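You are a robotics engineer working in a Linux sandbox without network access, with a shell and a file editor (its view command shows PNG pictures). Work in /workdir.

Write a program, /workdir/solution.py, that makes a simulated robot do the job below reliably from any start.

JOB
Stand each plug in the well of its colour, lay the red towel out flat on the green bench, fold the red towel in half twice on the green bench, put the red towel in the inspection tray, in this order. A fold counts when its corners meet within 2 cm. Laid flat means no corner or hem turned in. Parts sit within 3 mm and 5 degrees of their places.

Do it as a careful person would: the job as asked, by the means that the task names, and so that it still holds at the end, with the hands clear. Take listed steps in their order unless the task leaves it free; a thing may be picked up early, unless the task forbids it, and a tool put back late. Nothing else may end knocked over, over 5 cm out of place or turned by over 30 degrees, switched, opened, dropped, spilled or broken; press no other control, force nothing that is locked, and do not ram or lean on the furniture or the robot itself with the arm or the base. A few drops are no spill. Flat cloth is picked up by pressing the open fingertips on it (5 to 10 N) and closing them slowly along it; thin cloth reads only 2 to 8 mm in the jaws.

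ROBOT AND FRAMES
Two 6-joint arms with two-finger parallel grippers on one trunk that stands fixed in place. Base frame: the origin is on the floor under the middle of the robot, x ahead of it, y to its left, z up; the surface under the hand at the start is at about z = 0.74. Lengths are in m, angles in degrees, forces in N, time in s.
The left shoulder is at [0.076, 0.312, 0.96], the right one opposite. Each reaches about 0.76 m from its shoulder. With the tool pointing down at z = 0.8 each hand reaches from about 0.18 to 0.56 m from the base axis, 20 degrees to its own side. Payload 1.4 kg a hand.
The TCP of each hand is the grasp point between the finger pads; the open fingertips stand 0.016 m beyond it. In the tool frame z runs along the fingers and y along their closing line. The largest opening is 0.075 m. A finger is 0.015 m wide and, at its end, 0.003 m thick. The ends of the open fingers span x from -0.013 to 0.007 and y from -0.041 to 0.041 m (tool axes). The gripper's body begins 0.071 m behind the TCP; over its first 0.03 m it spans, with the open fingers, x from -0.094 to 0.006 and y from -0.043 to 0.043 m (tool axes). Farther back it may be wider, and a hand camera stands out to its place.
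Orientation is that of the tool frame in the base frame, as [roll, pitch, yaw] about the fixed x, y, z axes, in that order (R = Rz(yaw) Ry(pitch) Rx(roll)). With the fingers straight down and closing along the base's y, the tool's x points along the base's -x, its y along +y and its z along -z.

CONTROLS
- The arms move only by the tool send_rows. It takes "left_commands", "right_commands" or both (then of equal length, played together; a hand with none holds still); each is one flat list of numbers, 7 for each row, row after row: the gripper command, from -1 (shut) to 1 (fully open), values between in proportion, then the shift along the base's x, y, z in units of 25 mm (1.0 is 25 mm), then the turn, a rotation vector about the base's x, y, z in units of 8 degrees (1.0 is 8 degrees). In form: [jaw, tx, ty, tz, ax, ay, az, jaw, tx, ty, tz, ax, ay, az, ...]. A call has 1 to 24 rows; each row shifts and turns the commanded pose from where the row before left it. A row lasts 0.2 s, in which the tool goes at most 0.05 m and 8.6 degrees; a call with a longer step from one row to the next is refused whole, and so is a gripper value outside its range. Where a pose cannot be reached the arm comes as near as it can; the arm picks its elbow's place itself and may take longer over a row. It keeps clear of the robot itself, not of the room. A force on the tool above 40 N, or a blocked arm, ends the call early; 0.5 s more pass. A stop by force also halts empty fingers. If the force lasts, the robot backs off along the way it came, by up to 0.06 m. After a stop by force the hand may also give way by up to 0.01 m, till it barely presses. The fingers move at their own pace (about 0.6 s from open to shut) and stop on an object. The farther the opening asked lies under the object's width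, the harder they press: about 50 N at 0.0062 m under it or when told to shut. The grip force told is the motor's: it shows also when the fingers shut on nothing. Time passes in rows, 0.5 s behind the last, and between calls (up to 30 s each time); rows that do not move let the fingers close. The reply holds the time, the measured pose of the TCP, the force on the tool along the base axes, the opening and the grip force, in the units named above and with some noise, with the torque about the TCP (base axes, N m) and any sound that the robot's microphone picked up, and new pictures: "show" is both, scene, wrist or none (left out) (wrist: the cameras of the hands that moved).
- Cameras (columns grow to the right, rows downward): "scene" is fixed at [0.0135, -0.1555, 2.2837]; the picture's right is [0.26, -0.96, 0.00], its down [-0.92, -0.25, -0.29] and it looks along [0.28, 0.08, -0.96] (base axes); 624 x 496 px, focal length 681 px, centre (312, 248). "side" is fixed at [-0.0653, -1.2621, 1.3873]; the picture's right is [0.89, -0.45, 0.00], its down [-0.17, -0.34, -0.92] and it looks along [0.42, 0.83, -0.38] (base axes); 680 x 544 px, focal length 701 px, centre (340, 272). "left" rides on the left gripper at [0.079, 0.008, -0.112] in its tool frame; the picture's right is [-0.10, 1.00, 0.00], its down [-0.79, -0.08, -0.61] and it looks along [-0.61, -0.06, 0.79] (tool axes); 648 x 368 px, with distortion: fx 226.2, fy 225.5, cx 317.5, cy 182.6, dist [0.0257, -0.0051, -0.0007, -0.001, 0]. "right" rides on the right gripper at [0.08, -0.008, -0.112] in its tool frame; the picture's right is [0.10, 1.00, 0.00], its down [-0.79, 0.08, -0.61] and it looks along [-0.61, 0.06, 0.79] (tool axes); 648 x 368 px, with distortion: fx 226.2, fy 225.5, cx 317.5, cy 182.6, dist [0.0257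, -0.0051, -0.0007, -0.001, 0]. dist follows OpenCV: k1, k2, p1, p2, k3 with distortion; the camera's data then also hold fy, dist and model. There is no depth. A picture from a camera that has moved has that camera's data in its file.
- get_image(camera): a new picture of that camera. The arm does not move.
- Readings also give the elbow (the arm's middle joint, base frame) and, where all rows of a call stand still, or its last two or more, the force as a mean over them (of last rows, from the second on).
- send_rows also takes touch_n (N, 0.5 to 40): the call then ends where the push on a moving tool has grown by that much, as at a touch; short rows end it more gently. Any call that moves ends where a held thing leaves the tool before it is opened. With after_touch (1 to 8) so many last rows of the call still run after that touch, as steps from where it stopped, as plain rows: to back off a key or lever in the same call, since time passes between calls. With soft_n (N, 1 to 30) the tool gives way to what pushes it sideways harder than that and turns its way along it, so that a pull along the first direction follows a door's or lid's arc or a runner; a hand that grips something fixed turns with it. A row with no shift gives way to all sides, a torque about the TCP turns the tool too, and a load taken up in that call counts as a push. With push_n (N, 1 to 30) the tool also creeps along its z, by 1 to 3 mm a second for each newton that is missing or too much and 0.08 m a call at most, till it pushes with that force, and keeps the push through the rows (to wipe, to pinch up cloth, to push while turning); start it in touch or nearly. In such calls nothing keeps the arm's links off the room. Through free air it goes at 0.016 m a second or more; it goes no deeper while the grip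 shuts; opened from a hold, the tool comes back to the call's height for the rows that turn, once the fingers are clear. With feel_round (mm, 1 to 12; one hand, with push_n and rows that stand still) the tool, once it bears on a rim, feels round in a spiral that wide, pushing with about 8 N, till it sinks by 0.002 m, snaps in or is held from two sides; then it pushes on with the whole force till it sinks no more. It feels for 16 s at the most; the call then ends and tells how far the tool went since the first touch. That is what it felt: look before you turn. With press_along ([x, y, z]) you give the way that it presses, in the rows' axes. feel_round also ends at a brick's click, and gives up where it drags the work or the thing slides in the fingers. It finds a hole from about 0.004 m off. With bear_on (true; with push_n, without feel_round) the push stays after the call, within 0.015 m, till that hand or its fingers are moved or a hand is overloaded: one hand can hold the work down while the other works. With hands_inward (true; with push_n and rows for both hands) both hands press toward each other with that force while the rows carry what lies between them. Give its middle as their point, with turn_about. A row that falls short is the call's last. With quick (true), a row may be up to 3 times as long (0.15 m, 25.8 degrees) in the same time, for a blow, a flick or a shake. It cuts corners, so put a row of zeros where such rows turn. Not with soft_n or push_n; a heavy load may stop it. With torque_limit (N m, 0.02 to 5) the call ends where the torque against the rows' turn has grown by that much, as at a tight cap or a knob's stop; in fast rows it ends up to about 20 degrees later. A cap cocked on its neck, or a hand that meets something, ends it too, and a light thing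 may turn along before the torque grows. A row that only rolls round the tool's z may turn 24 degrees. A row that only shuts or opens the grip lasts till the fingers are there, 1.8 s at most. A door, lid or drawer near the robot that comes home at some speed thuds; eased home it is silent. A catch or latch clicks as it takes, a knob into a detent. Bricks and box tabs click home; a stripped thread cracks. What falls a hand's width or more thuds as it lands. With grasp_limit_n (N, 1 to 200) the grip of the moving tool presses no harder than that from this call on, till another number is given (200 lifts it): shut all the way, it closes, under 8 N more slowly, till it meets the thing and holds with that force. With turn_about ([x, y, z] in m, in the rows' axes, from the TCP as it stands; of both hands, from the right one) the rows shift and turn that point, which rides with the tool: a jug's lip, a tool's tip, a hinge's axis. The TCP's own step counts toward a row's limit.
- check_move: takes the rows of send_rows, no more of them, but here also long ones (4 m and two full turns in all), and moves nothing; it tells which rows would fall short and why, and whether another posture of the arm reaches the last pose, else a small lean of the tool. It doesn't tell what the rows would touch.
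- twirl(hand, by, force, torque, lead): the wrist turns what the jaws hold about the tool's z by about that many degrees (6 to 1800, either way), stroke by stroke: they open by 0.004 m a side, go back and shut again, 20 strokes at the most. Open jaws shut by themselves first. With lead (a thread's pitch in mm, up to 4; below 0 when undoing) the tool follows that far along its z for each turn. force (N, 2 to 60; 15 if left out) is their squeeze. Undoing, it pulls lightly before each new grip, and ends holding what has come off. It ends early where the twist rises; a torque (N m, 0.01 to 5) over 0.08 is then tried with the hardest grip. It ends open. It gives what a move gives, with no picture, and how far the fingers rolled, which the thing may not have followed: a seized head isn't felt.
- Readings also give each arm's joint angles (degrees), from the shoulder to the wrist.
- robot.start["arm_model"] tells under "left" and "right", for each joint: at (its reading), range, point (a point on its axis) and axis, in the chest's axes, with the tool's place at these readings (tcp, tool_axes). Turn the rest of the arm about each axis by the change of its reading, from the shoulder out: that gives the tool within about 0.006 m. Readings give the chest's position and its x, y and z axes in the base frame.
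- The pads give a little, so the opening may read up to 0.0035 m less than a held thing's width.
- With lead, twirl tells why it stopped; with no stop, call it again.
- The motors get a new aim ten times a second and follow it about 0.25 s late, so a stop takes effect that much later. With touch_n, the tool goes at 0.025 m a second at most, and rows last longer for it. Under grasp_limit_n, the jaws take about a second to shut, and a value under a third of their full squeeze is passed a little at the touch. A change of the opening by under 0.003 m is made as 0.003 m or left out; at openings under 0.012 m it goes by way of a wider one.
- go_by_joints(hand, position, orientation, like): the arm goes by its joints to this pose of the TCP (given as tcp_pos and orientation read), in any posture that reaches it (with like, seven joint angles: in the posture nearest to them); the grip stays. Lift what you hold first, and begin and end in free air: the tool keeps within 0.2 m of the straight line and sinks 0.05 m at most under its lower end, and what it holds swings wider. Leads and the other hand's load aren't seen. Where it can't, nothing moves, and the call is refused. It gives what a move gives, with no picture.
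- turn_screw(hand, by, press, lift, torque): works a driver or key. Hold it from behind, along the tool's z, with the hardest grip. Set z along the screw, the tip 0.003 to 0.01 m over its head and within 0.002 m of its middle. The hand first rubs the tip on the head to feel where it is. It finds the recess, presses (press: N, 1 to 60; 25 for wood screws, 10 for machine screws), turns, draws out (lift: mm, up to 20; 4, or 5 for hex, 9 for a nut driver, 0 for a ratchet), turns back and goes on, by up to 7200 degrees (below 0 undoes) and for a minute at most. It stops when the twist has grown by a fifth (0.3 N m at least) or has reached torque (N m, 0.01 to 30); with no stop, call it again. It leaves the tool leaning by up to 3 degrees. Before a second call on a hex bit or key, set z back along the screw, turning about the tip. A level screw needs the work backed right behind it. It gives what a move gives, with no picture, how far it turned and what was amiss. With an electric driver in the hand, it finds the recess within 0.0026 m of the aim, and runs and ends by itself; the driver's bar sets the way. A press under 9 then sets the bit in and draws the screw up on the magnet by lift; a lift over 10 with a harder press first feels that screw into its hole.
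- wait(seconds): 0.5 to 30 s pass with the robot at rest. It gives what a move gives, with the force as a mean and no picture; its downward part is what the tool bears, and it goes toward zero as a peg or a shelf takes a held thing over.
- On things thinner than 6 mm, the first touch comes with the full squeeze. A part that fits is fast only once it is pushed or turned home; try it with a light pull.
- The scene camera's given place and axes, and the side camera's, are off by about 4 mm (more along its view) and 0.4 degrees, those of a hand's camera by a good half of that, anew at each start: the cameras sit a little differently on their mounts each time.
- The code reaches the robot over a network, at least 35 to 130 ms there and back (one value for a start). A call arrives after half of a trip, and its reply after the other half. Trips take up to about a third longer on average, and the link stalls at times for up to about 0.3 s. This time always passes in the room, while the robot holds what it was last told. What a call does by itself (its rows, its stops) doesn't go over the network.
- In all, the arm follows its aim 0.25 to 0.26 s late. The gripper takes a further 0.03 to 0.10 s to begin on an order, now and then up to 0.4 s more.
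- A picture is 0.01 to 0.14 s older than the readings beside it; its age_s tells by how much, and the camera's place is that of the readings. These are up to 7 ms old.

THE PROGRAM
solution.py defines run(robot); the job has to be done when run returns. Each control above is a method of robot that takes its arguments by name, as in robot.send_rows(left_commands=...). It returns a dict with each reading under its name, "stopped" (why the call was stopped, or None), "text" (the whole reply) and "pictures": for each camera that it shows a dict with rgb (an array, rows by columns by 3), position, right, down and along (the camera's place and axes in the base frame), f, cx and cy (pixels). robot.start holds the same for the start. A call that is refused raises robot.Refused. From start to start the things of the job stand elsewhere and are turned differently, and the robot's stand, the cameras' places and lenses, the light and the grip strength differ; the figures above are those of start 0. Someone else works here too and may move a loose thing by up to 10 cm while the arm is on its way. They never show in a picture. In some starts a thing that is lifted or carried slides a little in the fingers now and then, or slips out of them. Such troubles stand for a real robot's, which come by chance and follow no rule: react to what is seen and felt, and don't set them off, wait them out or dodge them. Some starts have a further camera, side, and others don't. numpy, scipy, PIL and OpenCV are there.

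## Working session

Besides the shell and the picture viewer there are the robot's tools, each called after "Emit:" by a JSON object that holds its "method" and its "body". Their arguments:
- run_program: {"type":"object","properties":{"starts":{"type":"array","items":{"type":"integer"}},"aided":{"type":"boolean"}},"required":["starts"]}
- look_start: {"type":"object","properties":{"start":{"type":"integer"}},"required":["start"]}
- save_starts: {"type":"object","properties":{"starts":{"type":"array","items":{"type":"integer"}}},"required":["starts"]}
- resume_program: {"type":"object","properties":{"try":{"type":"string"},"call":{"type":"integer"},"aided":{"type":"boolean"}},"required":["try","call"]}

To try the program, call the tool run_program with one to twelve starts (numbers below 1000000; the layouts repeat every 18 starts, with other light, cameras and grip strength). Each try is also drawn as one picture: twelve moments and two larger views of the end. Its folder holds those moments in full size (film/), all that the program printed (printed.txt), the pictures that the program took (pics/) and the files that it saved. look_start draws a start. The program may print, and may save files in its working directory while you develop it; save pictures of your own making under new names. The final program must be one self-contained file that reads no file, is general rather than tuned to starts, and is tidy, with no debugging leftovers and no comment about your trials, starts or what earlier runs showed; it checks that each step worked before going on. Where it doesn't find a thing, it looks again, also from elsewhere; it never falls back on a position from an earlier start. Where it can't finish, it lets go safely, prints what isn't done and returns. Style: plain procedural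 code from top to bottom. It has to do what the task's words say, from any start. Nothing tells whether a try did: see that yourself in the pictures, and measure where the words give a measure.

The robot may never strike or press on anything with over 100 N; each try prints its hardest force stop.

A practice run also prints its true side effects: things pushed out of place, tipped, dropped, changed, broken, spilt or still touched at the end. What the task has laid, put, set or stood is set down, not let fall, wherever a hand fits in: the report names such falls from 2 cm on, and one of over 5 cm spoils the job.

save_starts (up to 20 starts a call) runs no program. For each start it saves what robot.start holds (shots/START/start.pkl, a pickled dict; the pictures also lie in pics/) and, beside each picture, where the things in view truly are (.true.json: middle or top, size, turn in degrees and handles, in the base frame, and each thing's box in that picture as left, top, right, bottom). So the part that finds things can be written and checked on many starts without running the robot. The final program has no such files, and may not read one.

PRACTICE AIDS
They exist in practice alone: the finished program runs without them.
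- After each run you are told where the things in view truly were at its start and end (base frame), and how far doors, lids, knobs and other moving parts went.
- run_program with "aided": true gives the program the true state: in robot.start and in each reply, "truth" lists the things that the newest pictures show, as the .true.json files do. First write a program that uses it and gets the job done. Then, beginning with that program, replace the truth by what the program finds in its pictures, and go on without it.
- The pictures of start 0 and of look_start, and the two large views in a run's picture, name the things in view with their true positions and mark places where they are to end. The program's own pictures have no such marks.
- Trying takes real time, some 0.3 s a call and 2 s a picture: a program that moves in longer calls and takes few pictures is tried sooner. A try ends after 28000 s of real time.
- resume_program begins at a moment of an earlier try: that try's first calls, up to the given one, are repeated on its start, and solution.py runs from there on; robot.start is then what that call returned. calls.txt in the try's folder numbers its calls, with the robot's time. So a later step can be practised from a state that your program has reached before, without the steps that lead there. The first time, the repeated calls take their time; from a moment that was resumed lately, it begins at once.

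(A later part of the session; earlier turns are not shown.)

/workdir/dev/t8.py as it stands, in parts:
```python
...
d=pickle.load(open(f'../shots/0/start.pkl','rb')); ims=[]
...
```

```bash
cd /workdir; cat src/20_arm.py src/30_views.py; cat dev/devtools.py dev/towel_exp.py dev/t5_body.py dev/t6_body.py
```

```text
# ---------------------------------------------------------------- the arm and its errors

def chain(hand, q):
    """TCP, tool axes, and the places of shoulder, elbow and the two wrist joints, in the base frame."""
    axes = rotation(EZ * q[0])
    shoulder = ARM_BASE[hand] + SHOULDER_OUT * axes[:, 0]
    along = lambda angle: np.sin(angle) * axes[:, 0] + np.cos(angle) * EZ
    elbow = shoulder + UPPER_ARM * along(q[1])
    wrist = elbow + FOREARM * along(q[1] + q[2] - FOREARM_BEND)
    cuff = wrist + WRIST * along(q[1] + q[2] + q[3])
    tool = axes @ rotation(EY * (q[1] + q[2] + q[3])) @ rotation(EX * q[4]) @ rotation(EZ * q[5])
    return cuff + tool @ TCP_FROM_WRIST, tool, np.array([shoulder, elbow, wrist, cuff])


def joints_for(hand, place, axes):
    """Joint angles for a pose in the base frame; the elbow's is far out of range if the pose is too far."""
    cuff = place - axes @ TCP_FROM_WRIST - ARM_BASE[hand]
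    turn = heading(cuff)
    local = rotation(-EZ * turn) @ axes
    pitch = np.arctan2(local[0, 2], local[2, 2]) % (2 * np.pi)
    out = length(cuff[:2]) - SHOULDER_OUT - WRIST * np.sin(pitch)
    up = cuff[2] - WRIST * np.cos(pitch)
    cosine = (out ** 2 + up ** 2 - UPPER_ARM ** 2 - FOREARM ** 2) / (2 * UPPER_ARM * FOREARM)
    bend = np.arccos(np.clip(cosine, -1, 1)) - 3 * max(cosine - 1, 0)
    lift = np.arctan2(out, up) - np.arctan2(FOREARM * np.sin(bend), UPPER_ARM + FOREARM * np.cos(bend))
    return np.array([turn, lift, bend + FOREARM_BEND, pitch - lift - bend - FOREARM_BEND,
                     -np.arcsin(np.clip(local[1, 2], -1, 1)), np.arctan2(local[1, 0], local[1, 1])])


def read_pose(reply, hand):
    roll, pitch, yaw = np.radians(reply[hand + "_orientation"])
    return np.array(reply[hand + "_tcp_pos"]), rotation(EZ * yaw) @ rotation(EY * pitch) @ rotation(EX * roll)


def read_joints(job, hand):
    return joints_for(hand, *read_pose(job.reply, hand))


def joint_errors(q, errors):
    """Offsets of the six joints, with the sag of the three that carry the arm."""
    hand_load = 0.2 * np.sin(q[1] + q[2] + q[3])
    elbow_load = 0.8 * np.sin(q[1] + q[2] - FOREARM_BEND) + hand_load
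    loads = np.array([1.2 * np.sin(q[1]) + elbow_load, elbow_load, hand_load])
    return errors[:6] + np.r_[0, errors[6:9] * loads, 0, 0]


def true_pose(job, hand, q, errors=None):
    """Where the tool really is on the bench when the motors read q."""
    errors = job.arms[hand].errors if errors is None else errors
    place, axes, _ = chain(hand, q + joint_errors(q, errors))
    tilt = rotation([*errors[18:20], 0.0])
    return (ARM_BASE[hand] + errors[9:12] + tilt @ (place - ARM_BASE[hand]) - job.origin) @ job.frame, job.frame.T @ tilt @ axes


def motor_joints(job, hand, place, axes):
    """What the motors must read for the tool to be really at this pose."""
    errors = job.arms[hand].errors
    tilt = rotation([*errors[18:20], 0.0])
    from_base = job.frame @ place + job.origin - errors[9:12] - ARM_BASE[hand]
    q = joints_for(hand, ARM_BASE[hand] + from_base @ tilt, tilt.T @ job.frame @ axes)
    return q - joint_errors(q - joint_errors(q, errors), errors)


def pose(job, hand):
    return true_pose(job, hand, read_joints(job, hand))


def slack(q):
    """Degrees left to the nearest end of a joint's range."""
    return np.degrees(np.minimum(q - JOINT_RANGE[:, 0], JOINT_RANGE[:, 1] - q).min())


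def reach(job, hand, place, axes):
    return slack(motor_joints(job, hand, np.asarray(place, float), axes))


def arm_base(job, hand):
    return (ARM_BASE[hand] - job.origin) @ job.frame


def camera_pose(job, hand, q, errors):
    """Place and axes of a hand's camera."""
    place, axes = true_pose(job, hand, q, errors)
    arm = job.arms[hand]
    return place + axes @ (arm.mount_place + errors[12:15]), axes @ rotation(errors[15:18]) @ arm.mount_axes


def new_arm(start, hand):
    """The errors of an arm: 6 joint offsets, 3 sags, the shift of its base, shift and turn of its camera, 2 base tilts."""
    place, axes = read_pose(start, hand)
    view = raw_view(start["pictures"][hand])
    usual_errors = np.r_[np.radians([0, 0.25, -0.1, 0, 0, 0, 0.33, 0.6, 0.5]), 0.002, 0, -0.0037, 0, 0, -0.002, 0, 0, 0, 0, -0.015]
    spread = np.r_[np.radians([0.7, 0.7, 0.7, 3.2, 2.0, 2.0, 0.3, 0.6, 0.5]), [0.006] * 3, [0.002] * 3, [0.005] * 3, 0.004, 0.006]
    # The readings are about right at the fingertips, so a joint's offset comes with a shift that offsets it.
    link = np.eye(len(spread))
    usual = np.radians([0, 25, 95, 55, 0, 0])
    for i in range(6):
        link[9:12, i] = (chain(hand, usual)[0] - chain(hand, usual + 1e-4 * np.eye(6)[i])[0]) / 1e-4
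    return Record(errors=usual_errors, doubt=link @ np.diag(spread ** 2) @ link.T, opening=start[hand + "_grip_width"],
                  least_width=-1.0, mount_place=axes.T @ (view.place - place), mount_axes=axes.T @ view.axes)


# ---------------------------------------------------------------- pictures and the fixed things in them

def raw_view(picture):
    rgb = np.asarray(picture["rgb"], np.float32)
    return Record(rgb=rgb, place=np.array(picture["position"], float),
                  axes=np.stack([picture["right"], picture["down"], picture["along"]], 1).astype(float),
                  focal=np.array([picture["f"], picture.get("fy", picture["f"])]),
                  centre=np.array([picture["cx"], picture["cy"]]),
                  dist=np.array(picture.get("dist", np.zeros(5)), float))


def add_colours(view):
    """Take the colour cast out by the greys in the picture, and add maps of the colours that matter."""
    some = view.rgb[::4, ::4].reshape(-1, 3)
    some = some[(some.min(1) > 25) & (some.max(1) < 245)]
    shares = some / some.mean(1, keepdims=True)
    cast = np.ones(3)
    for width in (0.14, 0.09, 0.06):
        grey = length(shares - cast) < width
        cast = np.median(shares[grey], 0) if grey.sum() > 50 else cast
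    view.rgb = (view.rgb / cast).astype(np.float32)
    view.soft = cv2.GaussianBlur(view.rgb, (0, 0), 0.7)
    red, green, blue = np.moveaxis(view.soft, -1, 0)
    view.light = (red + green + blue) / 3
    total = 3 * view.light + 30
    view.bench = np.clip(np.minimum(green - red, 1.6 * (green - blue)) / total / 0.09, -0.3, 1.2)
    view.wood = np.clip(np.minimum(red - blue, 1.6 * (green - blue)) / total / 0.13, -0.3, 1.2)
    view.red = (red - green - np.abs(green - blue)) / total / 0.25
    view.shades = handle_shades(view)
    return view


def rectangle_edges(half, count):
    """Points on the sides of a rectangle about the origin, and the way inward at each."""
    points, inward = [], []
    for axis, sign in itertools.product((0, 1), (-1, 1)):
        n = max(4, int(count * half[1 - axis] / half.sum() / 2))
        side = np.zeros((n, 3))
        side[:, axis] = sign * half[axis]
        side[:, 1 - axis] = np.linspace(-0.94, 0.94, n) * half[1 - axis]
        points.append(side)
        inward.append(np.tile(-sign * np.eye(3)[axis], (n, 1)))
    return np.vstack(points), np.vstack(inward)


def bench_edges():
    points, inward = rectangle_edges(BENCH_HALF, 260)
    return Record(points=points - BENCH_BEVEL * EZ, inward=inward, colour="bench")


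def in_rack(rack, points):
    """From the frame of the wooden rack of wells (its middle and heading) to the bench frame."""
    return np.asarray(points, float) @ rotation(EZ * rack[2]).T + [rack[0], rack[1], 0.0]


def well_place(rack, colour):
    return in_rack(rack, WELLS_MIDDLE + (2.5 - COLOURS.index(colour)) * WELL_PITCH * EY)


def tray_height(job, points, margin=0.0):
    """How high the tray stands at these places, with its rim and its rack made wider by a margin."""
    local = ((at_height(points, 0.0) - at_height(job.rack, 0.0)) @ rotation(EZ * job.rack[2]))[..., :2]
    from_floor = np.abs(local - [TRAY_AHEAD, 0]).max(-1)
    high = (from_floor < TRAY_HALF + 0.008 + margin) | np.all(np.abs(local) < RACK_HALF + 0.008 + margin, -1)
    return np.where(from_floor < TRAY_HALF - margin, TRAY_FLOOR, high * RACK_TOP)


def rack_edges(rack):
    points, inward = rectangle_edges(RACK_HALF, 90)
    return Record(points=in_rack(rack, points + RACK_TOP * EZ), inward=inward @ rotation(EZ * rack[2]).T, colour="wood")


def well_edges(rack, colours):
    ring = np.array([direction(angle) for angle in np.arange(16) * np.pi / 8])
    points = [well_place(rack, c) + ring * (FOOT_RADIUS[c] + 0.0003) + (RACK_TOP - 0.0015) * EZ for c in colours]
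    return Record(points=np.reshape(points, (-1, 3)), inward=np.tile(ring, (len(colours), 1)), colour="well")


def edge_pixels(view, edges):
    """Which of the edge points are in view, their pixels, and the way inward in the picture."""
    pixels = project(view, edges.points)
    seen = in_picture(view, pixels, 3) & (unit(edges.points - view.place) @ view.axes[:, 2] > 0.45)
    along = project(view, edges.points + 0.001 * np.cross(edges.inward, EZ)) - pixels
    across = unit(along[:, ::-1] * [-1, 1])
    across *= np.sign(np.sum(across * (project(view, edges.points + 0.001 * edges.inward) - pixels), 1))[:, None]
    return np.flatnonzero(seen), pixels[seen], across[seen]


def find_edges(view, edges, span):
    """Search across each edge, span pixels either way. Returns the indices, pixels and normals of the finds."""
    index, pixels, across = edge_pixels(view, edges)
    if len(index) == 0:
        return index, pixels, across
    steps = np.arange(-span - 2, span + 2.1, 0.5)
    lines = pixels[:, None] + steps[None, :, None] * across[:, None]
    if edges.colour == "well":
        light = sample(view.light, lines)
        rise = (light[:, 8:] - light[:, :-8]) / (light[:, 8:] + 10) * (sample(view.wood, lines)[:, 8:] > 0.5) * 1.5
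    else:
        colour = sample(getattr(view, edges.colour), lines)
        rise = colour[:, 8:] - np.maximum(colour[:, :-8], 0)
    usable = in_picture(view, lines) & (sample(view.hidden, lines) < 0.5)
    rise = rise * (usable[:, 8:] & usable[:, :-8])
    best = np.argmax(rise - 0.1 * np.abs(steps[4:-4]) / max(span, 4), 1)
    rows = np.arange(len(best))
    found = rise[rows, best] > 0.4
    near = best[:, None] + np.arange(9)
    slope = length(np.gradient(sample(view.soft, lines), axis=1))[rows[:, None], near]
    weight = np.maximum(slope - 0.5 * slope.max(1, keepdims=True), 0) + 1e-9
    offset = (weight * steps[near]).sum(1) / weight.sum(1)
    return index[found], (pixels + offset[:, None] * across)[found], across[found]


def fit_edges(view_of, edges_of, doubt, spans, start=None):
    """Fit parameters (expected to be zero within the covariance doubt) so that model edges meet those in a picture.
    Returns them, their new covariance, and how many points agree."""
    values = np.zeros(len(doubt)) if start is None else start
    whiten = np.linalg.cholesky(np.linalg.inv(doubt)).T
    for span in spans:
        finds = [find_edges(view_of(values), edges, span) if span < 6 or edges.colour != "well" else None
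                 for edges in edges_of(values)]
        scale = max(0.6, span / 7)

        def misses(trial):
            view = view_of(trial)
            return np.concatenate([np.sum((project(view, edges.points[find[0]]) - find[1]) * find[2], 1)
                                   for edges, find in zip(edges_of(trial), finds) if find is not None])

        for _ in range(5):
            miss = misses(values)
            slopes = np.stack([(misses(values + 1e-5 * step) - miss) / 1e-5 for step in np.eye(len(values))], 1)
            weight = 1 / (1 + (miss / scale) ** 2) / (2 * scale)
            system = np.vstack([slopes * weight[:, None], whiten])
            values = values - np.linalg.lstsq(system, np.r_[miss * weight, whiten @ values], rcond=None)[0]
    return values, np.linalg.inv(system.T @ system), int(np.sum(np.abs(misses(values)) < 1.0))


def find_bench(job):
    """Set the bench frame from the scene camera, and correct that camera by the bench's known shape."""
    view = add_colours(raw_view(job.robot.get_image(camera="scene")["pictures"]["scene"]))
    view.hidden = np.zeros_like(view.light)
    parts = blobs(grown(shrunk(view.bench > 0.5, 1), 1))
    if not parts:
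        return False
    green = sum(part for part in parts if part.sum() > 0.02 * parts[0].sum()) > 0
    middle, short, long, yaw = bounding_rectangle(on_plane(view, np.argwhere(green)[:, ::-1], BENCH_Z))
    if max(abs(short - 2 * BENCH_HALF[0]), abs(long - 2 * BENCH_HALF[1])) > 0.08:
        return False
    yaw += np.pi * (direction(yaw)[:2] @ middle < 0)

    def from_bench(change):
        origin, frame = at_height(middle + change[:2], BENCH_Z), rotation(EZ * (yaw + change[2]))
        moved = nudged(view, change[3:])
        moved.place, moved.axes = (moved.place - origin) @ frame, frame.T @ moved.axes
        return moved

    doubt = np.diag(np.array([0.03, 0.03, 0.05, 0.004, 0.004, 0.012, 0.006, 0.006, 0.006]) ** 2)
    change, _, agreeing = fit_edges(from_bench, lambda _: [bench_edges()], doubt, (16, 8, 4, 2.5))
    job.origin, job.frame = at_height(middle + change[:2], BENCH_Z), rotation(EZ * (yaw + change[2]))
    job.scene = from_bench(change)
    return agreeing > 90


def scene_view(job, reply=None):
    picture = (reply or job.robot.get_image(camera="scene"))["pictures"]["scene"]
    view = add_colours(raw_view(picture))
    view.place, view.axes = job.scene.place, job.scene.axes
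    view.hidden = (arm_mask(job, view, "left") | arm_mask(job, view, "right") | stand_mask(job, view)).astype(np.float32)
    dev_view(job, "scene", view, picture)  #DEV
    return view


def rack_likeness(view, rack):
    """How well the view shows wood on the rack, neither wood nor bench in the tray, and bench round the two."""
    def mean(image, points):
        pixels = project(view, in_rack(rack, points))
        seen = sample(view.hidden, pixels) < 0.5
        return np.sum(np.clip(sample(image, pixels), 0, 1) * seen) / max(seen.sum(), 1)

    grid = np.stack(np.meshgrid(*[np.linspace(-0.9, 0.9, 12)] * 2), -1).reshape(-1, 2)
    ring = rectangle_edges(np.array([0.19, 0.145]), 60)[0] + (TRAY_AHEAD - RACK_HALF[0]) * EX
    return (mean(view.wood, at_height(grid * RACK_HALF, RACK_TOP)) + mean(view.bench, ring)
            - mean(np.maximum(view.wood, view.bench), at_height(grid * TRAY_HALF + [TRAY_AHEAD, 0], TRAY_FLOOR)))


def find_rack(view):
    """Middle and heading of the wooden rack of wells, which lies across the near end of the tray; or None.
    A part of it may be hidden."""
    wood = top_view(view, view.wood, RACK_TOP) > 0.55
    wood &= np.all(np.abs(map_points()[..., :2]) < BENCH_HALF, -1)
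    guesses = []
    for part in blobs(shrunk(grown(wood, 2), 2))[:4]:
        middle, *sides, yaw = bounding_rectangle(map_place(np.argwhere(part)))
        for quarter, flush in itertools.product(range(4), itertools.product((-1, 0, 1), repeat=2)):
            spare, turn = RACK_HALF - np.roll(sides, quarter) / 2, yaw + quarter * np.pi / 2
            if spare.min() > -0.012 and part.sum() * CELL ** 2 > 0.004:
                guesses.append(np.r_[middle + rotation(EZ * turn)[:2, :2] @ (flush * spare), turn])
    if not guesses:
        return None
    guess = max(guesses, key=lambda rack: rack_likeness(view, rack))
    change, _, agreeing = fit_edges(lambda _: view, lambda change: [rack_edges(guess + change)],
                                    np.diag([0.01, 0.01, 0.08]) ** 2, (5, 3, 2))
    return guess + change if agreeing > 28 and rack_likeness(view, guess + change) > 0.65 else None


import pickle, os, sys, time
DEV = Record(n=0, notes=None, truth=None, truth0=None, calls=0, t0=time.time())
def note(*a):
    if DEV.notes is None:
        DEV.notes = open('notes.txt', 'w') if os.path.exists('calls.txt') or '/runs/' in os.getcwd() else sys.stdout
    with np.printoptions(precision=3, suppress=True, linewidth=200):
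        print('[%d]' % DEV.calls, *[round(float(x), 4) if isinstance(x, (float, np.floating)) else x for x in a], file=DEV.notes, flush=True)
def dev_view(job, name, view, picture):
    if '/runs/' not in os.getcwd(): return
    DEV.n += 1
    os.makedirs('v', exist_ok=True)
    d = {k: v for k, v in vars(view).items() if k not in ('rgb', 'soft', 'light', 'bench', 'wood', 'red', 'hidden', 'shades')}
    d['png'] = cv2.imencode('.png', np.asarray(picture['rgb'])[..., ::-1])[1]
    d['hid'] = cv2.imencode('.png', (view.hidden > 0.5).astype(np.uint8))[1]; d.pop('gripper', None); d.update(rack=job.rack, leaflet=job.leaflet and vars(job.leaflet), truth0=DEV.truth0)
    d.update(truth=DEV.truth, origin=job.origin, frame=job.frame, calls=DEV.calls, name=name)
    pickle.dump(d, open('v/%03d_%s.pkl' % (DEV.n, name), 'wb'))
    view.tag = DEV.n
class Spy:
    def __init__(s, robot):
        s._r = robot; s.start = robot.start; s.Refused = robot.Refused; DEV.truth = DEV.truth0 = robot.start.get('truth')
    def __getattr__(s, name):
        f = getattr(s._r, name)
        def g(**kw):
            DEV.calls += 1
            r = f(**kw)
            if r.get('pictures'): DEV.truth = r.get('truth')
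            if r.get('stopped') and 'touch' not in r['stopped']: note('STOP', r['stopped'][:110])
            for k in r:
                if 'sound' in k or 'heard' in k: note('SOUND', k, r[k])
            return r
        return g
def true_thing(job, name):
    found = [t for t in DEV.truth or [] if t['name'] == name]
    return found[-1] if found else None
def true_frame(truth, frame):
    b = [t for t in truth if t['name'] == 'green bench' and 'top' in t][0]
    yaw = heading(frame[:, 0]); y = np.radians(b['yaw']); y += np.round((yaw - y) / (np.pi / 2)) * np.pi / 2
    return np.array(b['top']), rotation(EZ * y)
def to_bench(job, p):
    o, f = true_frame(DEV.truth0, job.frame) if DEV.truth0 else (job.origin, job.frame)
    return (np.asarray(p, float) - o) @ f
def checkpoint(job, name):
    note('CHECKPOINT', name, 'call', DEV.calls, 'clock', job.reply.get('clock'))
    pickle.dump(({k: v for k, v in vars(job).items() if k not in ('robot', 'reply')}, DEV.calls), open('state_%s.pkl' % name, 'wb'))
def restore(robot, path):
    d, DEV.calls = pickle.load(open(path, 'rb'))
    job = Record(robot=robot, **d)
    job.reply = robot.wait(seconds=0.5); DEV.calls = int(open('/workdir/dev/call.txt').read() or DEV.calls)
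    for h in HANDS:
        if job.reply[h + '_grip_width'] > 0.015: job.arms[h].opening = job.reply[h + '_grip_width']; job.arms[h].least_width = -1.0
    return job
def state(job, h, tag='', *more):
    r = job.reply; note(tag, h, pose(job, h)[0], 'F', r[h + '_force'], 'w', r[h + '_grip_width'], r[h + '_grip_force'], (r['stopped'] or '')[:16], *more)
def true_plug(job, colour):
    t = true_thing(job, colour + ' setting plug')
    return t and (to_bench(job, t['centre']), t['tilt'])
def check_plug(job, colour, fit, foot=None):
    t = true_plug(job, colour)
    note('  plug', colour, fit and round(float(fit.score), 2), fit and t and (fit.foot + 0.028 * fit.up - t[0]) * 1000, t, fit and np.degrees(np.arccos(fit.up[2])), '' if foot is None else (fit.foot - foot) * 1000)
def check_held(job, hand, colour, view, grip, fit):
    t = true_plug(job, colour)
    note('  held', colour, 'w', job.reply[hand + '_grip_width'], round(float(fit.score), 2), t and ((view.tool[0] + view.tool[1] @ grip + 0.028 * EZ - t[0]) * 1000, (fit.foot + 0.028 * EZ - t[0]) * 1000, t[1]), 'drift', drift(job, hand, view) * 1000)
def towel_truth(job, tag=''):
    t = true_thing(job, 'red towel')
    if not t: return None
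    C = to_bench(job, t['own_corners'])
    note('TOWEL', tag, C.ravel(), 'open', t['lies_open'], 'top', round(t['top_z'] - 0.74, 3), 'sides', length(C - np.roll(C, 1, 0)))
    return C
def side_shot(job):
    try: job.robot.get_image(camera='side')
    except Exception: pass
def start_number():
    import re
    return int(re.findall(r'start(\d+)', os.getcwd())[-1])
def look(job,tag,wrist=False):
    view=look_at_bench(job); C=towel_truth(job,tag); side_shot(job); view.mask=job.towel_map
    if wrist:
        mid=at_height(map_place(np.argwhere(job.towel_map).mean(0)),0.0)
        h=min(HANDS,key=lambda h:length(arm_base(job,h)-mid)); out=heading(mid-arm_base(job,h))
        P=eased(job,h,*upright(job,h,mid+0.2*EZ-0.03*direction(out),out))
        if P: travel(job,h,*P,rest=1); hand_view(job,h)
    job.towel_map=job.towel_map&False
    return C,view
def resume(robot):
    spec=[l.split() for l in open('/workdir/dev/resume.txt') if l.split() and l.split()[0].endswith('start%d'%start_number())][-1]
    return restore(Spy(robot),'/workdir/runs/%s/state_%s.pkl'%(spec[0],spec[1])),spec[2:]
def nearest(C,p):
    d=length((C-p)[:,:2]); return int(np.argmin(d)),round(float(d.min()),3)
def run(robot):
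    job,args=resume(robot)
    fresh=not args
    for k in range(int(args[0]) if args else 4):
        C,view=look(job,'look%d'%k); checkpoint(job,'s%d'%k); towel=towel_in(view); H=hems(towel)
        note('area',towel.area,'hems',[(round(h.cost,1),round(length(h.ends[0].tip-h.ends[1].tip),3),[(nearest(C,e.tip),round(np.degrees(e.angle))) for e in h.ends]) for h in H[:3]])
        H=[h for h in H if len(args)<=k+1 or sorted(nearest(C,e.tip)[0] for e in h.ends)==sorted(map(int,args[k+1]))]
        plans=[(h,plan_hem(job,towel,h)) for h in H[:4] if (h.cost<6 or len(args)>k+1) and not fresh]; plans=[p for p in plans if p[1]]
        try:
            if plans:
                h,p=min(plans,key=lambda e:2*e[0].cost+e[1].cost); note('BY HEM',h.cost,p.cost,[(x.point,round(np.degrees(x.yaw)),round(np.degrees(np.arccos(-x.axes[2,2])))) for x in p.holds])
                lay_by_hem(job,towel,h,p)
            else:
                p=plan_drag(job,towel); note('DRAG',p.hold.hand,p.hold.point); lay_by_ends(job,p)
        except Slipped as e:
            note('SLIPPED',e); let_go(job,HANDS)
        fresh=False
    look(job,'end'); checkpoint(job,'end')
def truth_now(job,h):
    v=hand_view(job,h); return to_bench(job,true_thing(job,'red towel')['own_corners'])
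STYLES={'pegS':((15,4),(15,26),0.6),'edge':((15,-8),(15,22),0.6),'edge0':((15,-4),(15,26),0),'strad':((25,-3),(-3,25),0),'tip':((-5,-5),(20,20),0.6),'acr':((30,10),(10,30),0),
        'edge15':((14,-8),(14,15),0.6),'tip15':((-5,-5),(15,15),0.6)}
def run(robot):
    job,args=resume(robot)
    C,view=look(job,'start'); around=surroundings(job)
    for name in args:
      for h,k,j,m in (('left',2,1,3),('right',1,2,0)):
        o,i,creep=STYLES[name]; u=unit(at_height(C[j]-C[k],0)); v=unit(np.cross(EZ,u)); v*=np.sign(v@(C[m]-C[k])); c0=at_height(C[k],0)
        u,v=(v,u)
        o,i=[c0+(p[0]*u+p[1]*v)/1000 for p in (o,i)]
        spot=Record(point=(o+i)/2,closing=heading(i-o),opening=length(i-o),creep=creep*unit(i-o),cost=0,corner=Record(tip=c0,inward=unit(u+v)))
        hold=pinch_holds(job,around,h,[spot])[0]; n0=DEV.calls
        ok=pinch(job,hold); t0=tip(job,h); w=job.reply[h+'_grip_width']; rel=None
        if ok:
            try:
                lead(job,{h:[(at_height(t0+0.05*unit(u+v),0.09),hold.axes)]},speed=0.1,rest=1); Cn=truth_now(job,h); rel=(Cn[k]-tip(job,h))@np.stack([u,v,EZ],1)*1000
                lead(job,{h:[(at_height(t0-0.005*unit(u+v),0.025),hold.axes),(at_height(t0-0.005*unit(u+v),0.005),hold.axes)]},speed=0.08,rest=1)
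            except Slipped: ok='slipped'
        let_go(job,[h]); C=truth_now(job,h)
        note('RESULT',name,h,ok,w,'lean',round(np.degrees(np.arccos(-hold.axes[2,2]))),'corner rel',rel,'after',(C[k]-c0)@np.stack([u,v,EZ],1)*1000)
```

```bash
cd /workdir; cat src/60_plugs.py src/62_plug_moves.py
```

```text
# ---------------------------------------------------------------- choosing how to hold a plug

def gripper_points(opening):
    """Points all over the fingers, the gripper's body and the camera, in the tool frame."""
    points = []
    for z in np.linspace(TIP, -0.064, 15):
        back, thick = np.interp(z, [-0.064, TIP], [-0.094, -0.010]), np.interp(z, [-0.064, TIP], [0.027, 0.003])
        points += [[x, side * (opening / 2 + y), z] for x in np.linspace(back, 0.006, 2 + int(-back / 0.006))
                   for y in (0, thick) for side in (-1, 1)]
    points += [[x, y, z] for x in np.linspace(-0.094, 0.006, 9) for y in np.linspace(-0.048, 0.048, 9) for z in (-0.066, -0.10)]
    points += [[x, y, z] for x, z in ((0.066, -0.122), (0.080, -0.111), (0.094, -0.100), (0.102, -0.110), (0.110, -0.121))
               for y in (-0.024, -0.008, 0.008, 0.024)]
    return np.array(points)


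def height_chart(job, margin, without=None):
    """Heights of the hard things on the map, each made wider by a margin."""
    points = map_points()
    chart = tray_height(job, points, margin)
    for colour, plug in job.plugs.items():
        if colour != without:
            for along, radius in ((0.005, FOOT_RADIUS[colour]), (FOOT_TOP, FOOT_RADIUS[colour]), (0.04, 0.008), (PLUG_TOP, 0.008)):
                middle = plug.foot + along * plug.up
                covered = length(points[..., :2] - middle[:2]) < radius + margin
                chart = np.maximum(chart, covered * (middle[2] + radius * length(plug.up[:2])))
    return chart.astype(np.float32)


def surroundings(job, without=None):
    """Height charts of what the gripper must not touch, and of what it had better not."""
    towel = np.minimum(2.5 * CELL * ndimage.distance_transform_edt(job.towel_map) + 0.015, 0.07) * job.towel_map
    return Record(hard=height_chart(job, 0.003, without), points=gripper_points(PLUG_OPENING),
                  soft=np.maximum(height_chart(job, 0.012, without), towel).astype(np.float32))


def pose_cost(job, around, hand, place, axes):
    """How awkward it is to come straight down to this pose; infinite if it cannot be done."""
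    low, high = (motor_joints(job, hand, place + rise * EZ, axes) for rise in (0.0, CARRY_RISE))
    spare = min(slack(low), slack(high))
    if spare < 2:
        return np.inf
    gap = min(room(job, hand, low, PLUG_OPENING), room(job, hand, high, PLUG_OPENING))
    points = place + around.points @ axes.T
    if gap < 0.004 or np.min(points[:, 2] - map_value(around.hard, points)) < 0.001:
        return np.inf
    brushed = np.maximum(map_value(around.soft, points) - points[:, 2], 0)
    return (3 * ramp(spare, 15, 2) + 3 * ramp(gap, 0.03, 0.004) + 12 * np.sqrt(brushed.sum())
            + abs(low[4]) + 0.3 * abs(low[5]))


def grip_place(colour, foot, up, axes):
    """Where the TCP goes to hold a plug by its handle: a little way onto the pads, with the fingertips off the ground."""
    place = foot + GRIP_HEIGHT * up - 0.002 * unit(np.cross(axes[:, 1], up)) * np.sign(axes[:, 2] @ up - 1e-6)
    lowest = min(place[2] + axes[2] @ [x, 0, TIP] for x in (-0.010, 0.006))
    return place + max(foot[2] - FOOT_RADIUS[colour] * length(up[:2]) + 0.003 - lowest, 0) * EZ


def ways_to_hold(job, around, colour, foot, up, choices, yaws=range(0, 360, 15)):
    """For each choice of hand and of lean from the plug's axis, the best way to hold a plug in this pose."""
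    tilt, holds = rotation(unit(np.cross(EZ, up)) * np.arccos(min(up[2], 1))), {}
    for (hand, lean), yaw in itertools.product(choices, yaws):
        axes = tilt @ tool_axes(heading(up) + np.radians(yaw), np.radians(lean))
        if abs(axes[2, 1]) < 0.2 and axes[2, 2] < 0:
            cost = pose_cost(job, around, hand, grip_place(colour, foot, up, axes), axes) + (np.arccos(min(-axes[2, 2], 1)) / 0.5) ** 2
            if cost < (holds[hand, lean].cost if (hand, lean) in holds else np.inf):
                holds[hand, lean] = Record(cost=cost, hand=hand, axes=axes, foot=foot, up=up)
    return holds


def free_spots(job, around):
    """Places on the bench with room for a plug and the fingers, those near the wells first."""
    points = map_points()
    taken = (around.soft > 0) | np.any(np.abs(points[..., :2]) > BENCH_HALF - 0.02, -1) | (leaflet_distance(job, points) < 0.05)
    spots = points[::20, ::20][ndimage.distance_transform_edt(~taken)[::20, ::20] * CELL > 0.035]
    return spots[np.argsort(length(spots[:, :2] - job.rack[:2] - [0.10, 0.15]))]


def ways_to_seat(job, around, colour):
    seats = ways_to_hold(job, around, colour, well_place(job.rack, colour) + WELL_FLOOR * EZ, EZ, HOLDS)
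    for (_, lean), seat in seats.items():
        seat.cost += (max(lean, 0) / 17) ** 3
    return seats


def plan_plug(job, colour):
    """How to take this plug and where to put it: in its well if one hold will do for both, else on the bench
    where another hold can take it on. None if there is no way."""
    around, plug = surroundings(job, colour), job.plugs[colour]
    takes, seats = ways_to_hold(job, around, colour, plug.foot, plug.up, HOLDS), ways_to_seat(job, around, colour)
    cheapest = lambda holds: sorted(holds, key=lambda way: holds[way].cost)[:4]
    plans = [Record(cost=takes[way].cost + seats[way].cost + 5 * (plug.up[2] < 1), take=takes[way], put=seats[way], last=True)
             for way in takes if way in seats]
    if takes and seats and all(plan.cost > RELAY_COST + takes[cheapest(takes)[0]].cost + 1 for plan in plans):
        for spot in free_spots(job, around)[:80:2]:
            there = ways_to_hold(job, around, colour, spot, EZ, {*cheapest(takes), *cheapest(seats)}, range(0, 360, 30))
            onward = min([there[way].cost + seats[way].cost for way in cheapest(seats) if way in there] + [np.inf])
            plans += [Record(cost=takes[way].cost + there[way].cost + onward + RELAY_COST, take=takes[way],
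                             put=there[way], last=False) for way in cheapest(takes) if way in there and onward < np.inf]
    if seats and not plans and plug.up[2] < 0.7:
        plans = plans_to_turn(job, around, colour)
    return min(plans, key=lambda plan: plan.cost, default=None)


def plans_to_turn(job, around, colour):
    """Ways to lay a fallen plug down elsewhere, so that it can be stood up from there."""
    plug, plans = job.plugs[colour], []
    takes = ways_to_hold(job, around, colour, plug.foot, plug.up, itertools.product(HANDS, (90, 75, 60, 110, -90, -70, -50, -110)))
    for spot, turn in itertools.product(free_spots(job, around)[:80:4], np.arange(8) * np.pi / 4):
        up = direction(turn)
        foot = spot + FOOT_RADIUS[colour] * EZ - 0.025 * up
        there = ways_to_hold(job, around, colour, foot, up, [*takes, *itertools.product(HANDS, (54, 60))], (0, 180))
        onward = min([there[way].cost for way in there if way[1] in (54, 60)] + [np.inf])
        plans += [Record(cost=takes[way].cost + there[way].cost + onward, take=takes[way], put=there[way], last=False)
                  for way in takes if way in there and onward < np.inf]
    return plans


# ---------------------------------------------------------------- finding the plugs

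def loose_colours(job):
    return [colour for colour in COLOURS if colour not in job.seated]


def lost_colours(job):
    return [colour for colour in COLOURS if colour not in job.plugs]


def look_at_bench(job):
    """A picture from above with both arms out of the way; it renews what is known of the rack and the towel."""
    points = map_points()[::20, ::20].reshape(-1, 3)
    for hand in HANDS:
        park(job, hand, points[np.all(np.abs(points[:, :2]) < BENCH_HALF, 1)])
    view = scene_view(job)
    rack = find_rack(view)
    if rack is not None and max(length(well_place(rack, c) - well_place(job.rack, c)) for c in COLOURS) > 0.003:
        job.rack = rack
        for colour in job.seated:
            job.plugs[colour].foot = well_place(rack, colour) + WELL_FLOOR * EZ
    red = blobs(grown(shrunk(top_view(view, view.red, 0.015) > 0.5, 2), 2))
    job.towel_map = red[0] if red else np.zeros(map_points().shape[:2], bool)
    return view


def viewpoints(job, target):
    """Poses from which a hand's camera sees a place from above, each from another side than those before."""
    options, sights = [], []
    for hand, turn, lean, back in itertools.product(HANDS, range(-135, 136, 45), (10, 30, 50), (0.14, 0.22)):
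        out = heading(target - arm_base(job, hand))
        for toward in (out, out + np.radians(turn)):
            axes = tool_axes(out + np.radians(turn), np.radians(lean), toward)
            place = at_height(target, 0.04) - back * axes[:, 2]
            q = motor_joints(job, hand, place, axes)
            if slack(q) > 4 and room(job, hand, q) > 0.02:
                sight = unit(target - place - axes @ job.arms[hand].mount_place)
                options.append(Record(hand=hand, place=place, axes=axes, q=q, sight=sight, cost=3 * back + 1.5 * sight[2]))
    while options:
        apart = lambda option: min([length(option.sight - sight) for sight in sights] + [0.7])
        best = min(options, key=lambda option: option.cost - 3 * apart(option)
                   + 0.1 * np.abs(option.q - read_joints(job, option.hand)).max())
        sights.append(best.sight)
        options = [option for option in options if apart(option) > 0.25]
        yield best


def note_plug(job, colour, fit):
    """Keep where a plug was found, and whether that is in its well."""
    if fit.up[2] > np.cos(np.radians(14)):
        fit.foot, fit.up = handle_middle(fit) - GRIP_HEIGHT * EZ, EZ
        ground = float(tray_height(job, fit.foot))
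        fit.foot[2] = min([ground] + [WELL_FLOOR] * (ground == RACK_TOP), key=lambda floor: abs(floor - fit.foot[2]))
        if length(fit.foot - well_place(job.rack, colour) - WELL_FLOOR * EZ) < 0.005:
            job.seated.add(colour)
    job.plugs[colour] = fit


def inspect(job, target, count=3):
    """Look at a place from several sides for the plugs that are lost."""
    views = []
    for point in itertools.islice(viewpoints(job, target), count):
        if not lost_colours(job):
            break
        travel(job, point.hand, point.place, point.axes, rest=1)
        views.append(hand_view(job, point.hand))
        for colour in lost_colours(job):
            fits = filter(None, (plug_in_two(job, (earlier, views[-1]), colour, target) for earlier in views[:-1]))
            fit = max(fits, key=lambda fit: fit.score, default=None)
            check_plug(job, colour, fit)  #DEV
            if fit and fit.score > 0.52 and all(length(handle_middle(fit) - handle_middle(other)) > 0.012
                                                for other in job.plugs.values()):
                note_plug(job, colour, fit)


def search_plugs(job, everywhere):
    """Look for the lost plugs where the scene camera shows their colours and round the towel; then, if so told, all over."""
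    view = look_at_bench(job)
    leads = [fit.foot for lying in (False, True) for fit in plugs_in(job, view, lost_colours(job), lying).values()]
    if job.towel_map.any():
        leads.append(at_height(map_place(np.argwhere(job.towel_map).mean(0)), 0.0))
    if everywhere:
        leads += [at_height(job.rack, 0.0)] + [np.array([x, y, 0.0]) for x in (-0.25, 0.0) for y in (0.32, 0.0, -0.32)]
    for i, lead in enumerate(leads):
        if all(length(lead - earlier) > 0.05 for earlier in leads[:i]):
            inspect(job, lead)


# ---------------------------------------------------------------- standing the plugs in their wells

def drift(job, hand, view):
    """How far the tool, as its camera finds it, is from where the arm's model has it."""
    return view.tool[0] - pose(job, hand)[0]


def settle(job, hand, place, axes):
    """Take out the last millimetres that friction leaves."""
    for _ in range(3):
        if length(pose(job, hand)[0] - place) < 0.0008:
            break
        move(job, {hand: [(place, axes)]}, rest=1)


def refit_plug(view, colour, plug):
    """Where a view shows a plug that is about where it was, or None. A flat sight says little about the distance."""
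    middle = handle_middle(plug)
    fit = fit_plug([view], colour, [*middle, np.arccos(plug.up[2]), heading(plug.up)], [0.016, 0.016, 0, 0, 0.3 * (plug.up[2] < 1)])
    sight = unit(middle - view.place)
    away = unit(at_height(sight, 0.0))
    fit.foot = fit.foot - away * ((handle_middle(fit) - middle) @ away) * ramp(-sight[2], 0.6, 0.1)
    return fit if fit.score > 0.4 and length(handle_middle(fit) - middle) < 0.012 else None


def take_plug(job, colour, hold):
    """Look at the plug closely, grip its handle and lift it. Returns its foot in the tool frame, or None."""
    hand, plug = hold.hand, job.plugs.pop(colour)
    job.arms[hand].opening = PLUG_OPENING
    travel(job, hand, grip_place(colour, plug.foot, plug.up, hold.axes) + 0.06 * EZ, hold.axes, rest=1)
    view = hand_view(job, hand)
    fit = refit_plug(view, colour, plug) or (plug if colour in job.confirmed else None)
    job.confirmed.discard(colour)
    check_plug(job, colour, fit)  #DEV
    if fit is None:
        return None
    foot, axes = fit.foot - drift(job, hand, view), rotation(EZ * (heading(fit.up) - heading(plug.up)) * (plug.up[2] < 1)) @ hold.axes
    place = grip_place(colour, foot, fit.up, axes)
    move(job, {hand: [(place + 0.032 * EZ, axes)]}, speed=0.08, rest=1)
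    settle(job, hand, place + 0.032 * EZ, axes)
    if move(job, {hand: [(place, axes)]}, speed=0.04, rest=1, touch_n=TOUCH):
        settle(job, hand, place, axes)
    if pose(job, hand)[0][2] - place[2] < 0.008:
        set_jaws(job, hand, 0.0, rows=2)
    place, held = pose(job, hand)
    state(job, hand, "gripped")  #DEV
    width = job.reply[hand + "_grip_width"]
    if not 0.009 < width < (0.016 if fit.up[2] < 1 else 0.019):
        set_jaws(job, hand, PLUG_OPENING)
        shift(job, hand, 0.07 * EZ)
        if fit.up[2] < 0.3 and abs(width + 0.001 - 2 * FOOT_RADIUS[colour]) < 0.002:
            # The jaws met the foot: the plug lies the other way round.
            job.plugs[colour] = Record(foot=at_height(fit.foot + PLUG_TOP * fit.up, fit.foot[2]), up=fit.up * [-1, -1, 1])
        return None
    job.arms[hand].least_width = 0.007
    shift(job, hand, CARRY_RISE * EZ, speed=0.10)
    return held.T @ (foot - place) * [1, 0, 1]


def carry_plug(job, hold, grip, foot):
    """Bring the held plug over a place, at the height that clears the other things."""
    travel(job, hold.hand, at_height(foot, CARRY_RISE) - hold.axes @ grip, hold.axes, height=0.08, rest=1)


def release_plug(job, hand):
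    set_jaws(job, hand, PLUG_OPENING, rows=2)
    shift(job, hand, 0.06 * EZ, speed=0.08, rest=1)


def set_plug_down(job, colour, hold, grip):
    carry_plug(job, hold, grip, hold.foot)
    place = hold.foot - hold.axes @ grip
    move(job, {hold.hand: [(place + 0.02 * EZ, hold.axes)]}, speed=0.08, rest=1)
    move(job, {hold.hand: [(place - 0.008 * EZ, hold.axes)]}, speed=0.025, rest=1, touch_n=TOUCH)
    state(job, hold.hand, "set down", pose(job, hold.hand)[0] - place)  #DEV
    release_plug(job, hold.hand)
    job.plugs[colour] = Record(foot=hold.foot, up=hold.up)


def well_in_view(job, view, colour):
    """The middle of a well's floor as this view shows it; None if the rack isn't where it was."""
    edges = lambda change: [rack_edges(job.rack + change), well_edges(job.rack + change, loose_colours(job))]
    change, _, agreeing = fit_edges(lambda _: view, edges, np.diag([0.002, 0.002, 0.012]) ** 2, (5, 3, 2))
    note("  rack", agreeing, change * 1000)  #DEV
    return well_place(job.rack + change, colour) + WELL_FLOOR * EZ if agreeing >= 18 else None


def insert_plug(job, colour, hold, grip):
    """Lower the held plug into its well and let go; if it won't go in, keep it and return False."""
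    hand, axes, well, depth = hold.hand, hold.axes, hold.foot, RACK_TOP - WELL_FLOOR
    carry_plug(job, hold, grip, well)
    if well_in_view(job, hand_view(job, hand), colour) is None:
        return False
    for attempt in range(4):
        above = well - axes @ grip + (depth + 0.011) * EZ
        move(job, {hand: [(above, axes)]}, speed=0.08, rest=1)
        settle(job, hand, above, axes)
        view = hand_view(job, hand)
        seen = well_in_view(job, view, colour)
        well = well if seen is None else seen
        tcp, held = view.tool
        fit = fit_foot(view, colour, tcp + held @ grip, EZ, np.array([0.0025, 0.001, 0.001 if attempt else 0.002]))
        check_held(job, hand, colour, view, grip, fit)  #DEV
        grip = held.T @ (fit.foot - tcp) if fit.score > 0.8 else grip
        place = well - held @ grip - drift(job, hand, view)
        settle(job, hand, at_height(place, above[2]), axes)
        move(job, {hand: [(place - 0.002 * EZ, axes)]}, speed=0.025, rest=1, touch_n=TOUCH)
        left = pose(job, hand)[0][2] - place[2]
        state(job, hand, "down", (pose(job, hand)[0] - place) * 1000)  #DEV
        if left > depth / 2 and attempt > 0:
            send(job, {hand: [[jaw(job, hand), 0, 0, 0, 0, 0, 0]] * 3}, push_n=8, feel_round=5, press_along=[0, 0, -1])
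            state(job, hand, "felt", (pose(job, hand)[0] - place) * 1000, job.reply["text"][-200:])  #DEV
        if pose(job, hand)[0][2] - place[2] < depth / 2:
            release_plug(job, hand)
            return True
        grip = grip - held.T @ EZ * np.clip(left - depth, -0.002, 0.008)
        shift(job, hand, 0.025 * EZ, speed=0.05)
    return False


def shows_seated(job, view, colour):
    well = well_place(job.rack, colour) + WELL_FLOOR * EZ
    fit = fit_plug([view], colour, [*well + GRIP_HEIGHT * EZ, 0, 0], [0.008, 0.008, 0, 0, 0])
    check_plug(job, colour, fit, well)  #DEV
    return fit.score > 0.33 and length(fit.foot - well) < 0.006


def move_plug(job, colour, plan):
    """Carry out a plan, and look for the plug again if it isn't where it should be."""
    where = plan.take.foot
    try:
        grip = take_plug(job, colour, plan.take)
        job.tries[colour] += grip is None or plan.last
        if grip is not None and not plan.last:
            set_plug_down(job, colour, plan.put, grip)
        elif grip is not None and insert_plug(job, colour, plan.put, grip):
            where = plan.put.foot
            if shows_seated(job, hand_view(job, plan.put.hand), colour):
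                note_plug(job, colour, Record(foot=where, up=EZ))
        elif grip is not None:
            set_plug_down(job, colour, plan.take, grip)
            look_at_bench(job)
    except Slipped:
        note("SLIPPED", colour)  #DEV
        where = at_height(pose(job, plan.take.hand)[0], 0.0)
        set_jaws(job, plan.take.hand, PLUG_OPENING)
    if colour not in job.plugs:
        inspect(job, where)
        if colour in job.plugs and length(job.plugs[colour].foot - plan.take.foot) < 0.008:
            job.confirmed.add(colour)


def next_plug(job):
    """The colour of the plug that is easiest to take and a plan for it, or None."""
    def effort(colour):
        plug = job.plugs[colour]
        takes = ways_to_hold(job, surroundings(job, colour), colour, plug.foot, plug.up, HOLDS, range(0, 360, 45))
        return min([take.cost for take in takes.values()] + [30]) + 2 * job.tries[colour]

    for colour in sorted((colour for colour in loose_colours(job) if colour in job.plugs), key=effort):
        plan = plan_plug(job, colour)
        if plan is not None:
            note("PLAN", colour, plan.take.hand, plan.cost, plan.take.foot, plan.take.up, plan.put.foot, np.degrees(np.arcsin(-plan.take.axes[2, 0])))  #DEV
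            return colour, plan
    return None


def seat_plugs(job):
    view = look_at_bench(job)
    for colour, fit in plugs_in(job, view, lost_colours(job)).items():
        if fit.score > 0.6:
            note_plug(job, colour, fit)
    if lost_colours(job):
        search_plugs(job, everywhere=False)
    stuck = 0
    for _ in range(24):
        choice = next_plug(job)
        if choice is not None:
            move_plug(job, *choice)
        elif not loose_colours(job) or stuck == 1:
            break
        else:
            stuck += 1
            search_plugs(job, everywhere=True)
    if loose_colours(job):
        raise Trouble("not in their wells: the %s plugs" % ", ".join(loose_colours(job)))
```

```bash
cd /workdir; cat src/50_calibrate.py | sed -n 1,110p; tail -5 runs/019_start0/notes.txt | cut -c1-300; tail -2 runs/019_start0/calls.txt | cut -c1-200; cat dev/tw.py; python3 -c "
import json;d=json.load(open('shots/0/pics/000_scene.true.json'));
t=[x for x in (d if isinstance(d,list) else d['things']) if 'towel' in x['name']];print(t)"
```

```text
# ---------------------------------------------------------------- the hand cameras, which also calibrate the arms

def gripper_mask(view, place, axes, opening):
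    mask = np.zeros(view.light.shape, np.uint8)
    body = np.array([[x, y, z] for x, z in ((0.008, -0.060), (-0.094, -0.060), (0.008, -0.13)) for y in (-0.048, 0.048)])
    for corners in (finger_corners(opening, -1), finger_corners(opening, 1), body):
        pixels = np.clip(project(view, place + corners @ axes.T), -2000, 2000)
        cv2.fillConvexPoly(mask, cv2.convexHull(pixels.astype(np.int32)), 1)
    return mask > 0


def camera_slopes(job, hand, q):
    """How the camera's place and turn depend on the arm's errors."""
    errors = job.arms[hand].errors
    place, axes = camera_pose(job, hand, q, errors)
    moved = [camera_pose(job, hand, q, errors + 1e-4 * step) for step in np.eye(len(errors))]
    return np.stack([np.r_[p - place, rotation_vector(a @ axes.T)] for p, a in moved], 1) / 1e-4


def rough_turn(view, edge_sets, pivot):
    """The turn of the camera about the fingertips that best lays the model edges on those in the picture."""
    smooth = {edges.colour: cv2.GaussianBlur(getattr(view, edges.colour), (0, 0), 2) for edges in edge_sets}
    best = (-np.inf, None)
    for turn in itertools.product(np.arange(-9, 9.1, 1.5), np.arange(-9, 9.1, 1.5), (-3, -1, 1, 3)):
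        turn = np.radians(turn)
        change = np.r_[np.cross(turn, view.place - pivot), turn]
        score = -200 * turn @ turn
        for edges in edge_sets:
            _, pixels, across = edge_pixels(nudged(view, change), edges)
            if len(pixels):
                rise = np.diff(sample(smooth[edges.colour], np.stack([pixels - 5 * across, pixels + 5 * across], 1)))
                score += np.sum(np.maximum(rise[:, 0], 0) * (sample(view.hidden, pixels) < 0.5))
        best = max(best, (score, change), key=lambda entry: entry[0])
    return best[1]


def with_picture(job, camera):
    """The latest readings with a new picture."""
    return {**job.reply, "pictures": job.robot.get_image(camera=camera)["pictures"]}


def hand_view(job, hand, reply=None):
    """A picture from a hand's camera. The edges of the bench and the rack in it fix where that camera truly is,
    and improve the estimate of the arm's errors. view.tool is the true pose of the tool."""
    job.reply = reply or with_picture(job, hand)
    picture = job.reply["pictures"][hand]
    arm, q = job.arms[hand], read_joints(job, hand)
    view = add_colours(raw_view(picture))
    view.place, view.axes = camera_pose(job, hand, q, arm.errors)
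    place, axes = true_pose(job, hand, q)
    view.gripper = gripper_mask(view, place, axes, job.reply[hand + "_grip_width"])
    view.hidden = (grown(view.gripper, 4) | arm_mask(job, view, other_hand(hand)) | stand_mask(job, view)).astype(np.float32)
    edge_sets = [bench_edges()]
    if job.rack is not None:
        edge_sets += [rack_edges(job.rack)] + [well_edges(job.rack, [c]) for c in COLOURS if c not in job.seated]
    slopes = camera_slopes(job, hand, q)
    doubt = slopes @ arm.doubt @ slopes.T + np.diag([0.0012] * 3 + [0.004] * 3) ** 2
    unsure = np.trace(doubt[3:, 3:]) > 0.025 ** 2
    start = rough_turn(view, edge_sets[:2], place) if unsure else None
    change, left, view.agreeing = fit_edges(lambda change: nudged(view, change), lambda _: edge_sets, doubt,
                                            (12, 7, 4, 2.5) if unsure else (7, 4, 2.5), start)
    surprise = change @ np.linalg.solve(doubt, change)
    note("view", hand, "agree", view.agreeing, "surprise", round(surprise, 1), change[:3] * 1000, np.degrees(change[3:]))  #DEV
    if view.agreeing >= 15 and surprise < 40:
        gain = arm.doubt @ slopes.T @ np.linalg.inv(doubt)
        arm.errors = arm.errors + gain @ change
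        arm.doubt = arm.doubt - gain @ (doubt - left) @ gain.T
        view = nudged(view, change)
    else:
        view.agreeing = 0
    axes = view.axes @ (rotation(arm.errors[15:18]) @ arm.mount_axes).T
    view.tool = view.place - axes @ (arm.mount_place + arm.errors[12:15]), axes
    dev_view(job, hand, view, picture)  #DEV
    return view


def finger_tip(view, pixel):
    """The end of the dark finger near this pixel, or None if the background hides it."""
    offsets = np.stack(np.meshgrid(np.arange(-10, 10.1, 0.25), np.arange(-10, 16.1, 0.25)), -1)
    patch = sample(view.light, pixel + offsets)
    dark, bright = np.percentile(patch[-24:], 15), np.median(patch[:12])
    if bright < 1.6 * dark or patch[:12].min() < (dark + bright) / 2:
        return None
    finger = blobs(patch < (dark + bright) / 2)[0]
    top = np.argmax(finger.sum(1) >= 8)
    if not 8 < top < 72 or finger[top + 12].sum() > 36:
        return None
    return pixel + offsets[top:top + 6][finger[top:top + 6]].mean(0)


def fit_mount(job, hand, view):
    """Improve the estimate of the camera's mount by where it sees the fingertips. Returns how many it saw."""
    arm, seen = job.arms[hand], 0
    for side in (-1, 1):
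        tip = np.array([0.0052, side * (job.reply[hand + "_grip_width"] / 2 + 0.002), TIP])

        def expected(errors):
            mounted = {"place": arm.mount_place + errors[12:15], "axes": rotation(errors[15:18]) @ arm.mount_axes}
            return project(Record(**{**vars(view), **mounted}), tip)

        pixel = expected(arm.errors)
        found = finger_tip(view, pixel)
        if found is not None:
            slopes = np.stack([expected(arm.errors + 1e-4 * step) - pixel for step in np.eye(len(arm.errors))], 1) / 1e-4
            doubt = slopes @ arm.doubt @ slopes.T + 0.5 ** 2 * np.eye(2)
            note("  tip", hand, side, found - pixel)  #DEV
            if (found - pixel) @ np.linalg.solve(doubt, found - pixel) < 20:
                gain = arm.doubt @ slopes.T @ np.linalg.inv(doubt)
[723] corner moved [-0.002  0.003  0.   ]
[731] pinched right [ 0.001 -0.099  0.017] F [1.5, -1.3, 8.9] w 0.002 49.8  [ 0.792  0.063 -0.598] [-1.44  12.051 -0.13 ]
[734] view right agree 38 surprise 0.4 [ 0.004 -0.087 -0.276] [-0.113 -0.082  0.024]
[738] view right agree 34 surprise 0.6 [-0.126 -0.111 -0.662] [-0.13   0.007  0.015]
[738] RESULT tip15 right True 0.0016 lean 24 corner rel [ 0.75  -5.164 -3.85 ] after [4.632 6.599 1.   ]
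737 1163.5 s send_rows
738 1163.5 s get_image
# tw.py RUN [cams] [cols] [size] [first] [last]: crops round the red towel
import cv2,glob,sys,numpy as np,os
a=sys.argv[1:]+[None]*6
r=a[0] if '_' in a[0] else sorted(os.listdir('/workdir/runs'))[-int(a[0])]; pat=a[1] or 'side,scene,left,right'; cols=int(a[2] or 6); S=int(a[3] or 250)
fs=sorted((f for p in pat.split(',') for f in glob.glob(f'/workdir/runs/{r}/pics/*{p}.png') if '/000_' not in f),key=lambda f:int(os.path.basename(f).split('_')[0]))
fs=fs[int(a[4] or 0):int(a[5]) if a[5] else None]; ims=[]
for f in fs:
    i=cv2.imread(f); g=i.astype(np.float32); red=(g[...,2]-g[...,1]-np.abs(g[...,1]-g[...,0]))/(g.sum(2)+30)>0.13
    n,l,st,_=cv2.connectedComponentsWithStats(cv2.morphologyEx(red.astype(np.uint8),cv2.MORPH_CLOSE,np.ones((9,9))))
    if n>1:
        x,y,w,h,_=st[1+np.argmax(st[1:,4])]; s=max(w,h,150)*1.25; c=(x+w/2,y+h/2)
    else: s=max(i.shape[:2]); c=(i.shape[1]/2,i.shape[0]/2)
    k=S/s; o=cv2.warpAffine(cv2.GaussianBlur(i,(0,0),max(0.01,0.35/k if k<1 else 0.01)),np.array([[k,0,S/2-k*c[0]],[0,k,S/2-k*c[1]]]),(S,S),flags=cv2.INTER_CUBIC)
    cv2.putText(o,os.path.basename(f)[:-4],(2,12),0,0.45,(255,0,255),1); ims.append(o)
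cols=min(cols,len(ims)); out=np.zeros((-(-len(ims)//cols)*S,cols*S,3),np.uint8)
for k,i in enumerate(ims): out[k//cols*S:(k//cols+1)*S,k%cols*S:(k%cols+1)*S]=i
cv2.imwrite('/workdir/dev/a.png',out); print(len(ims))
[{'name': 'red towel', 'centre': [0.366, 0.099, 0.758], 'corners': [[0.237, 0.097, 0.751], [0.464, 0.021, 0.759], [0.439, 0.15, 0.758], [0.295, 0.215, 0.741]], 'top_z': 0.804, 'own_corners': [[0.391, 0.105, 0.741], [0.464, 0.021, 0.759], [0.309, 0.124, 0.751], [0.295, 0.215, 0.741]], 'lies_open': 0.23, 'box': [193, 233, 292, 321]}]
```

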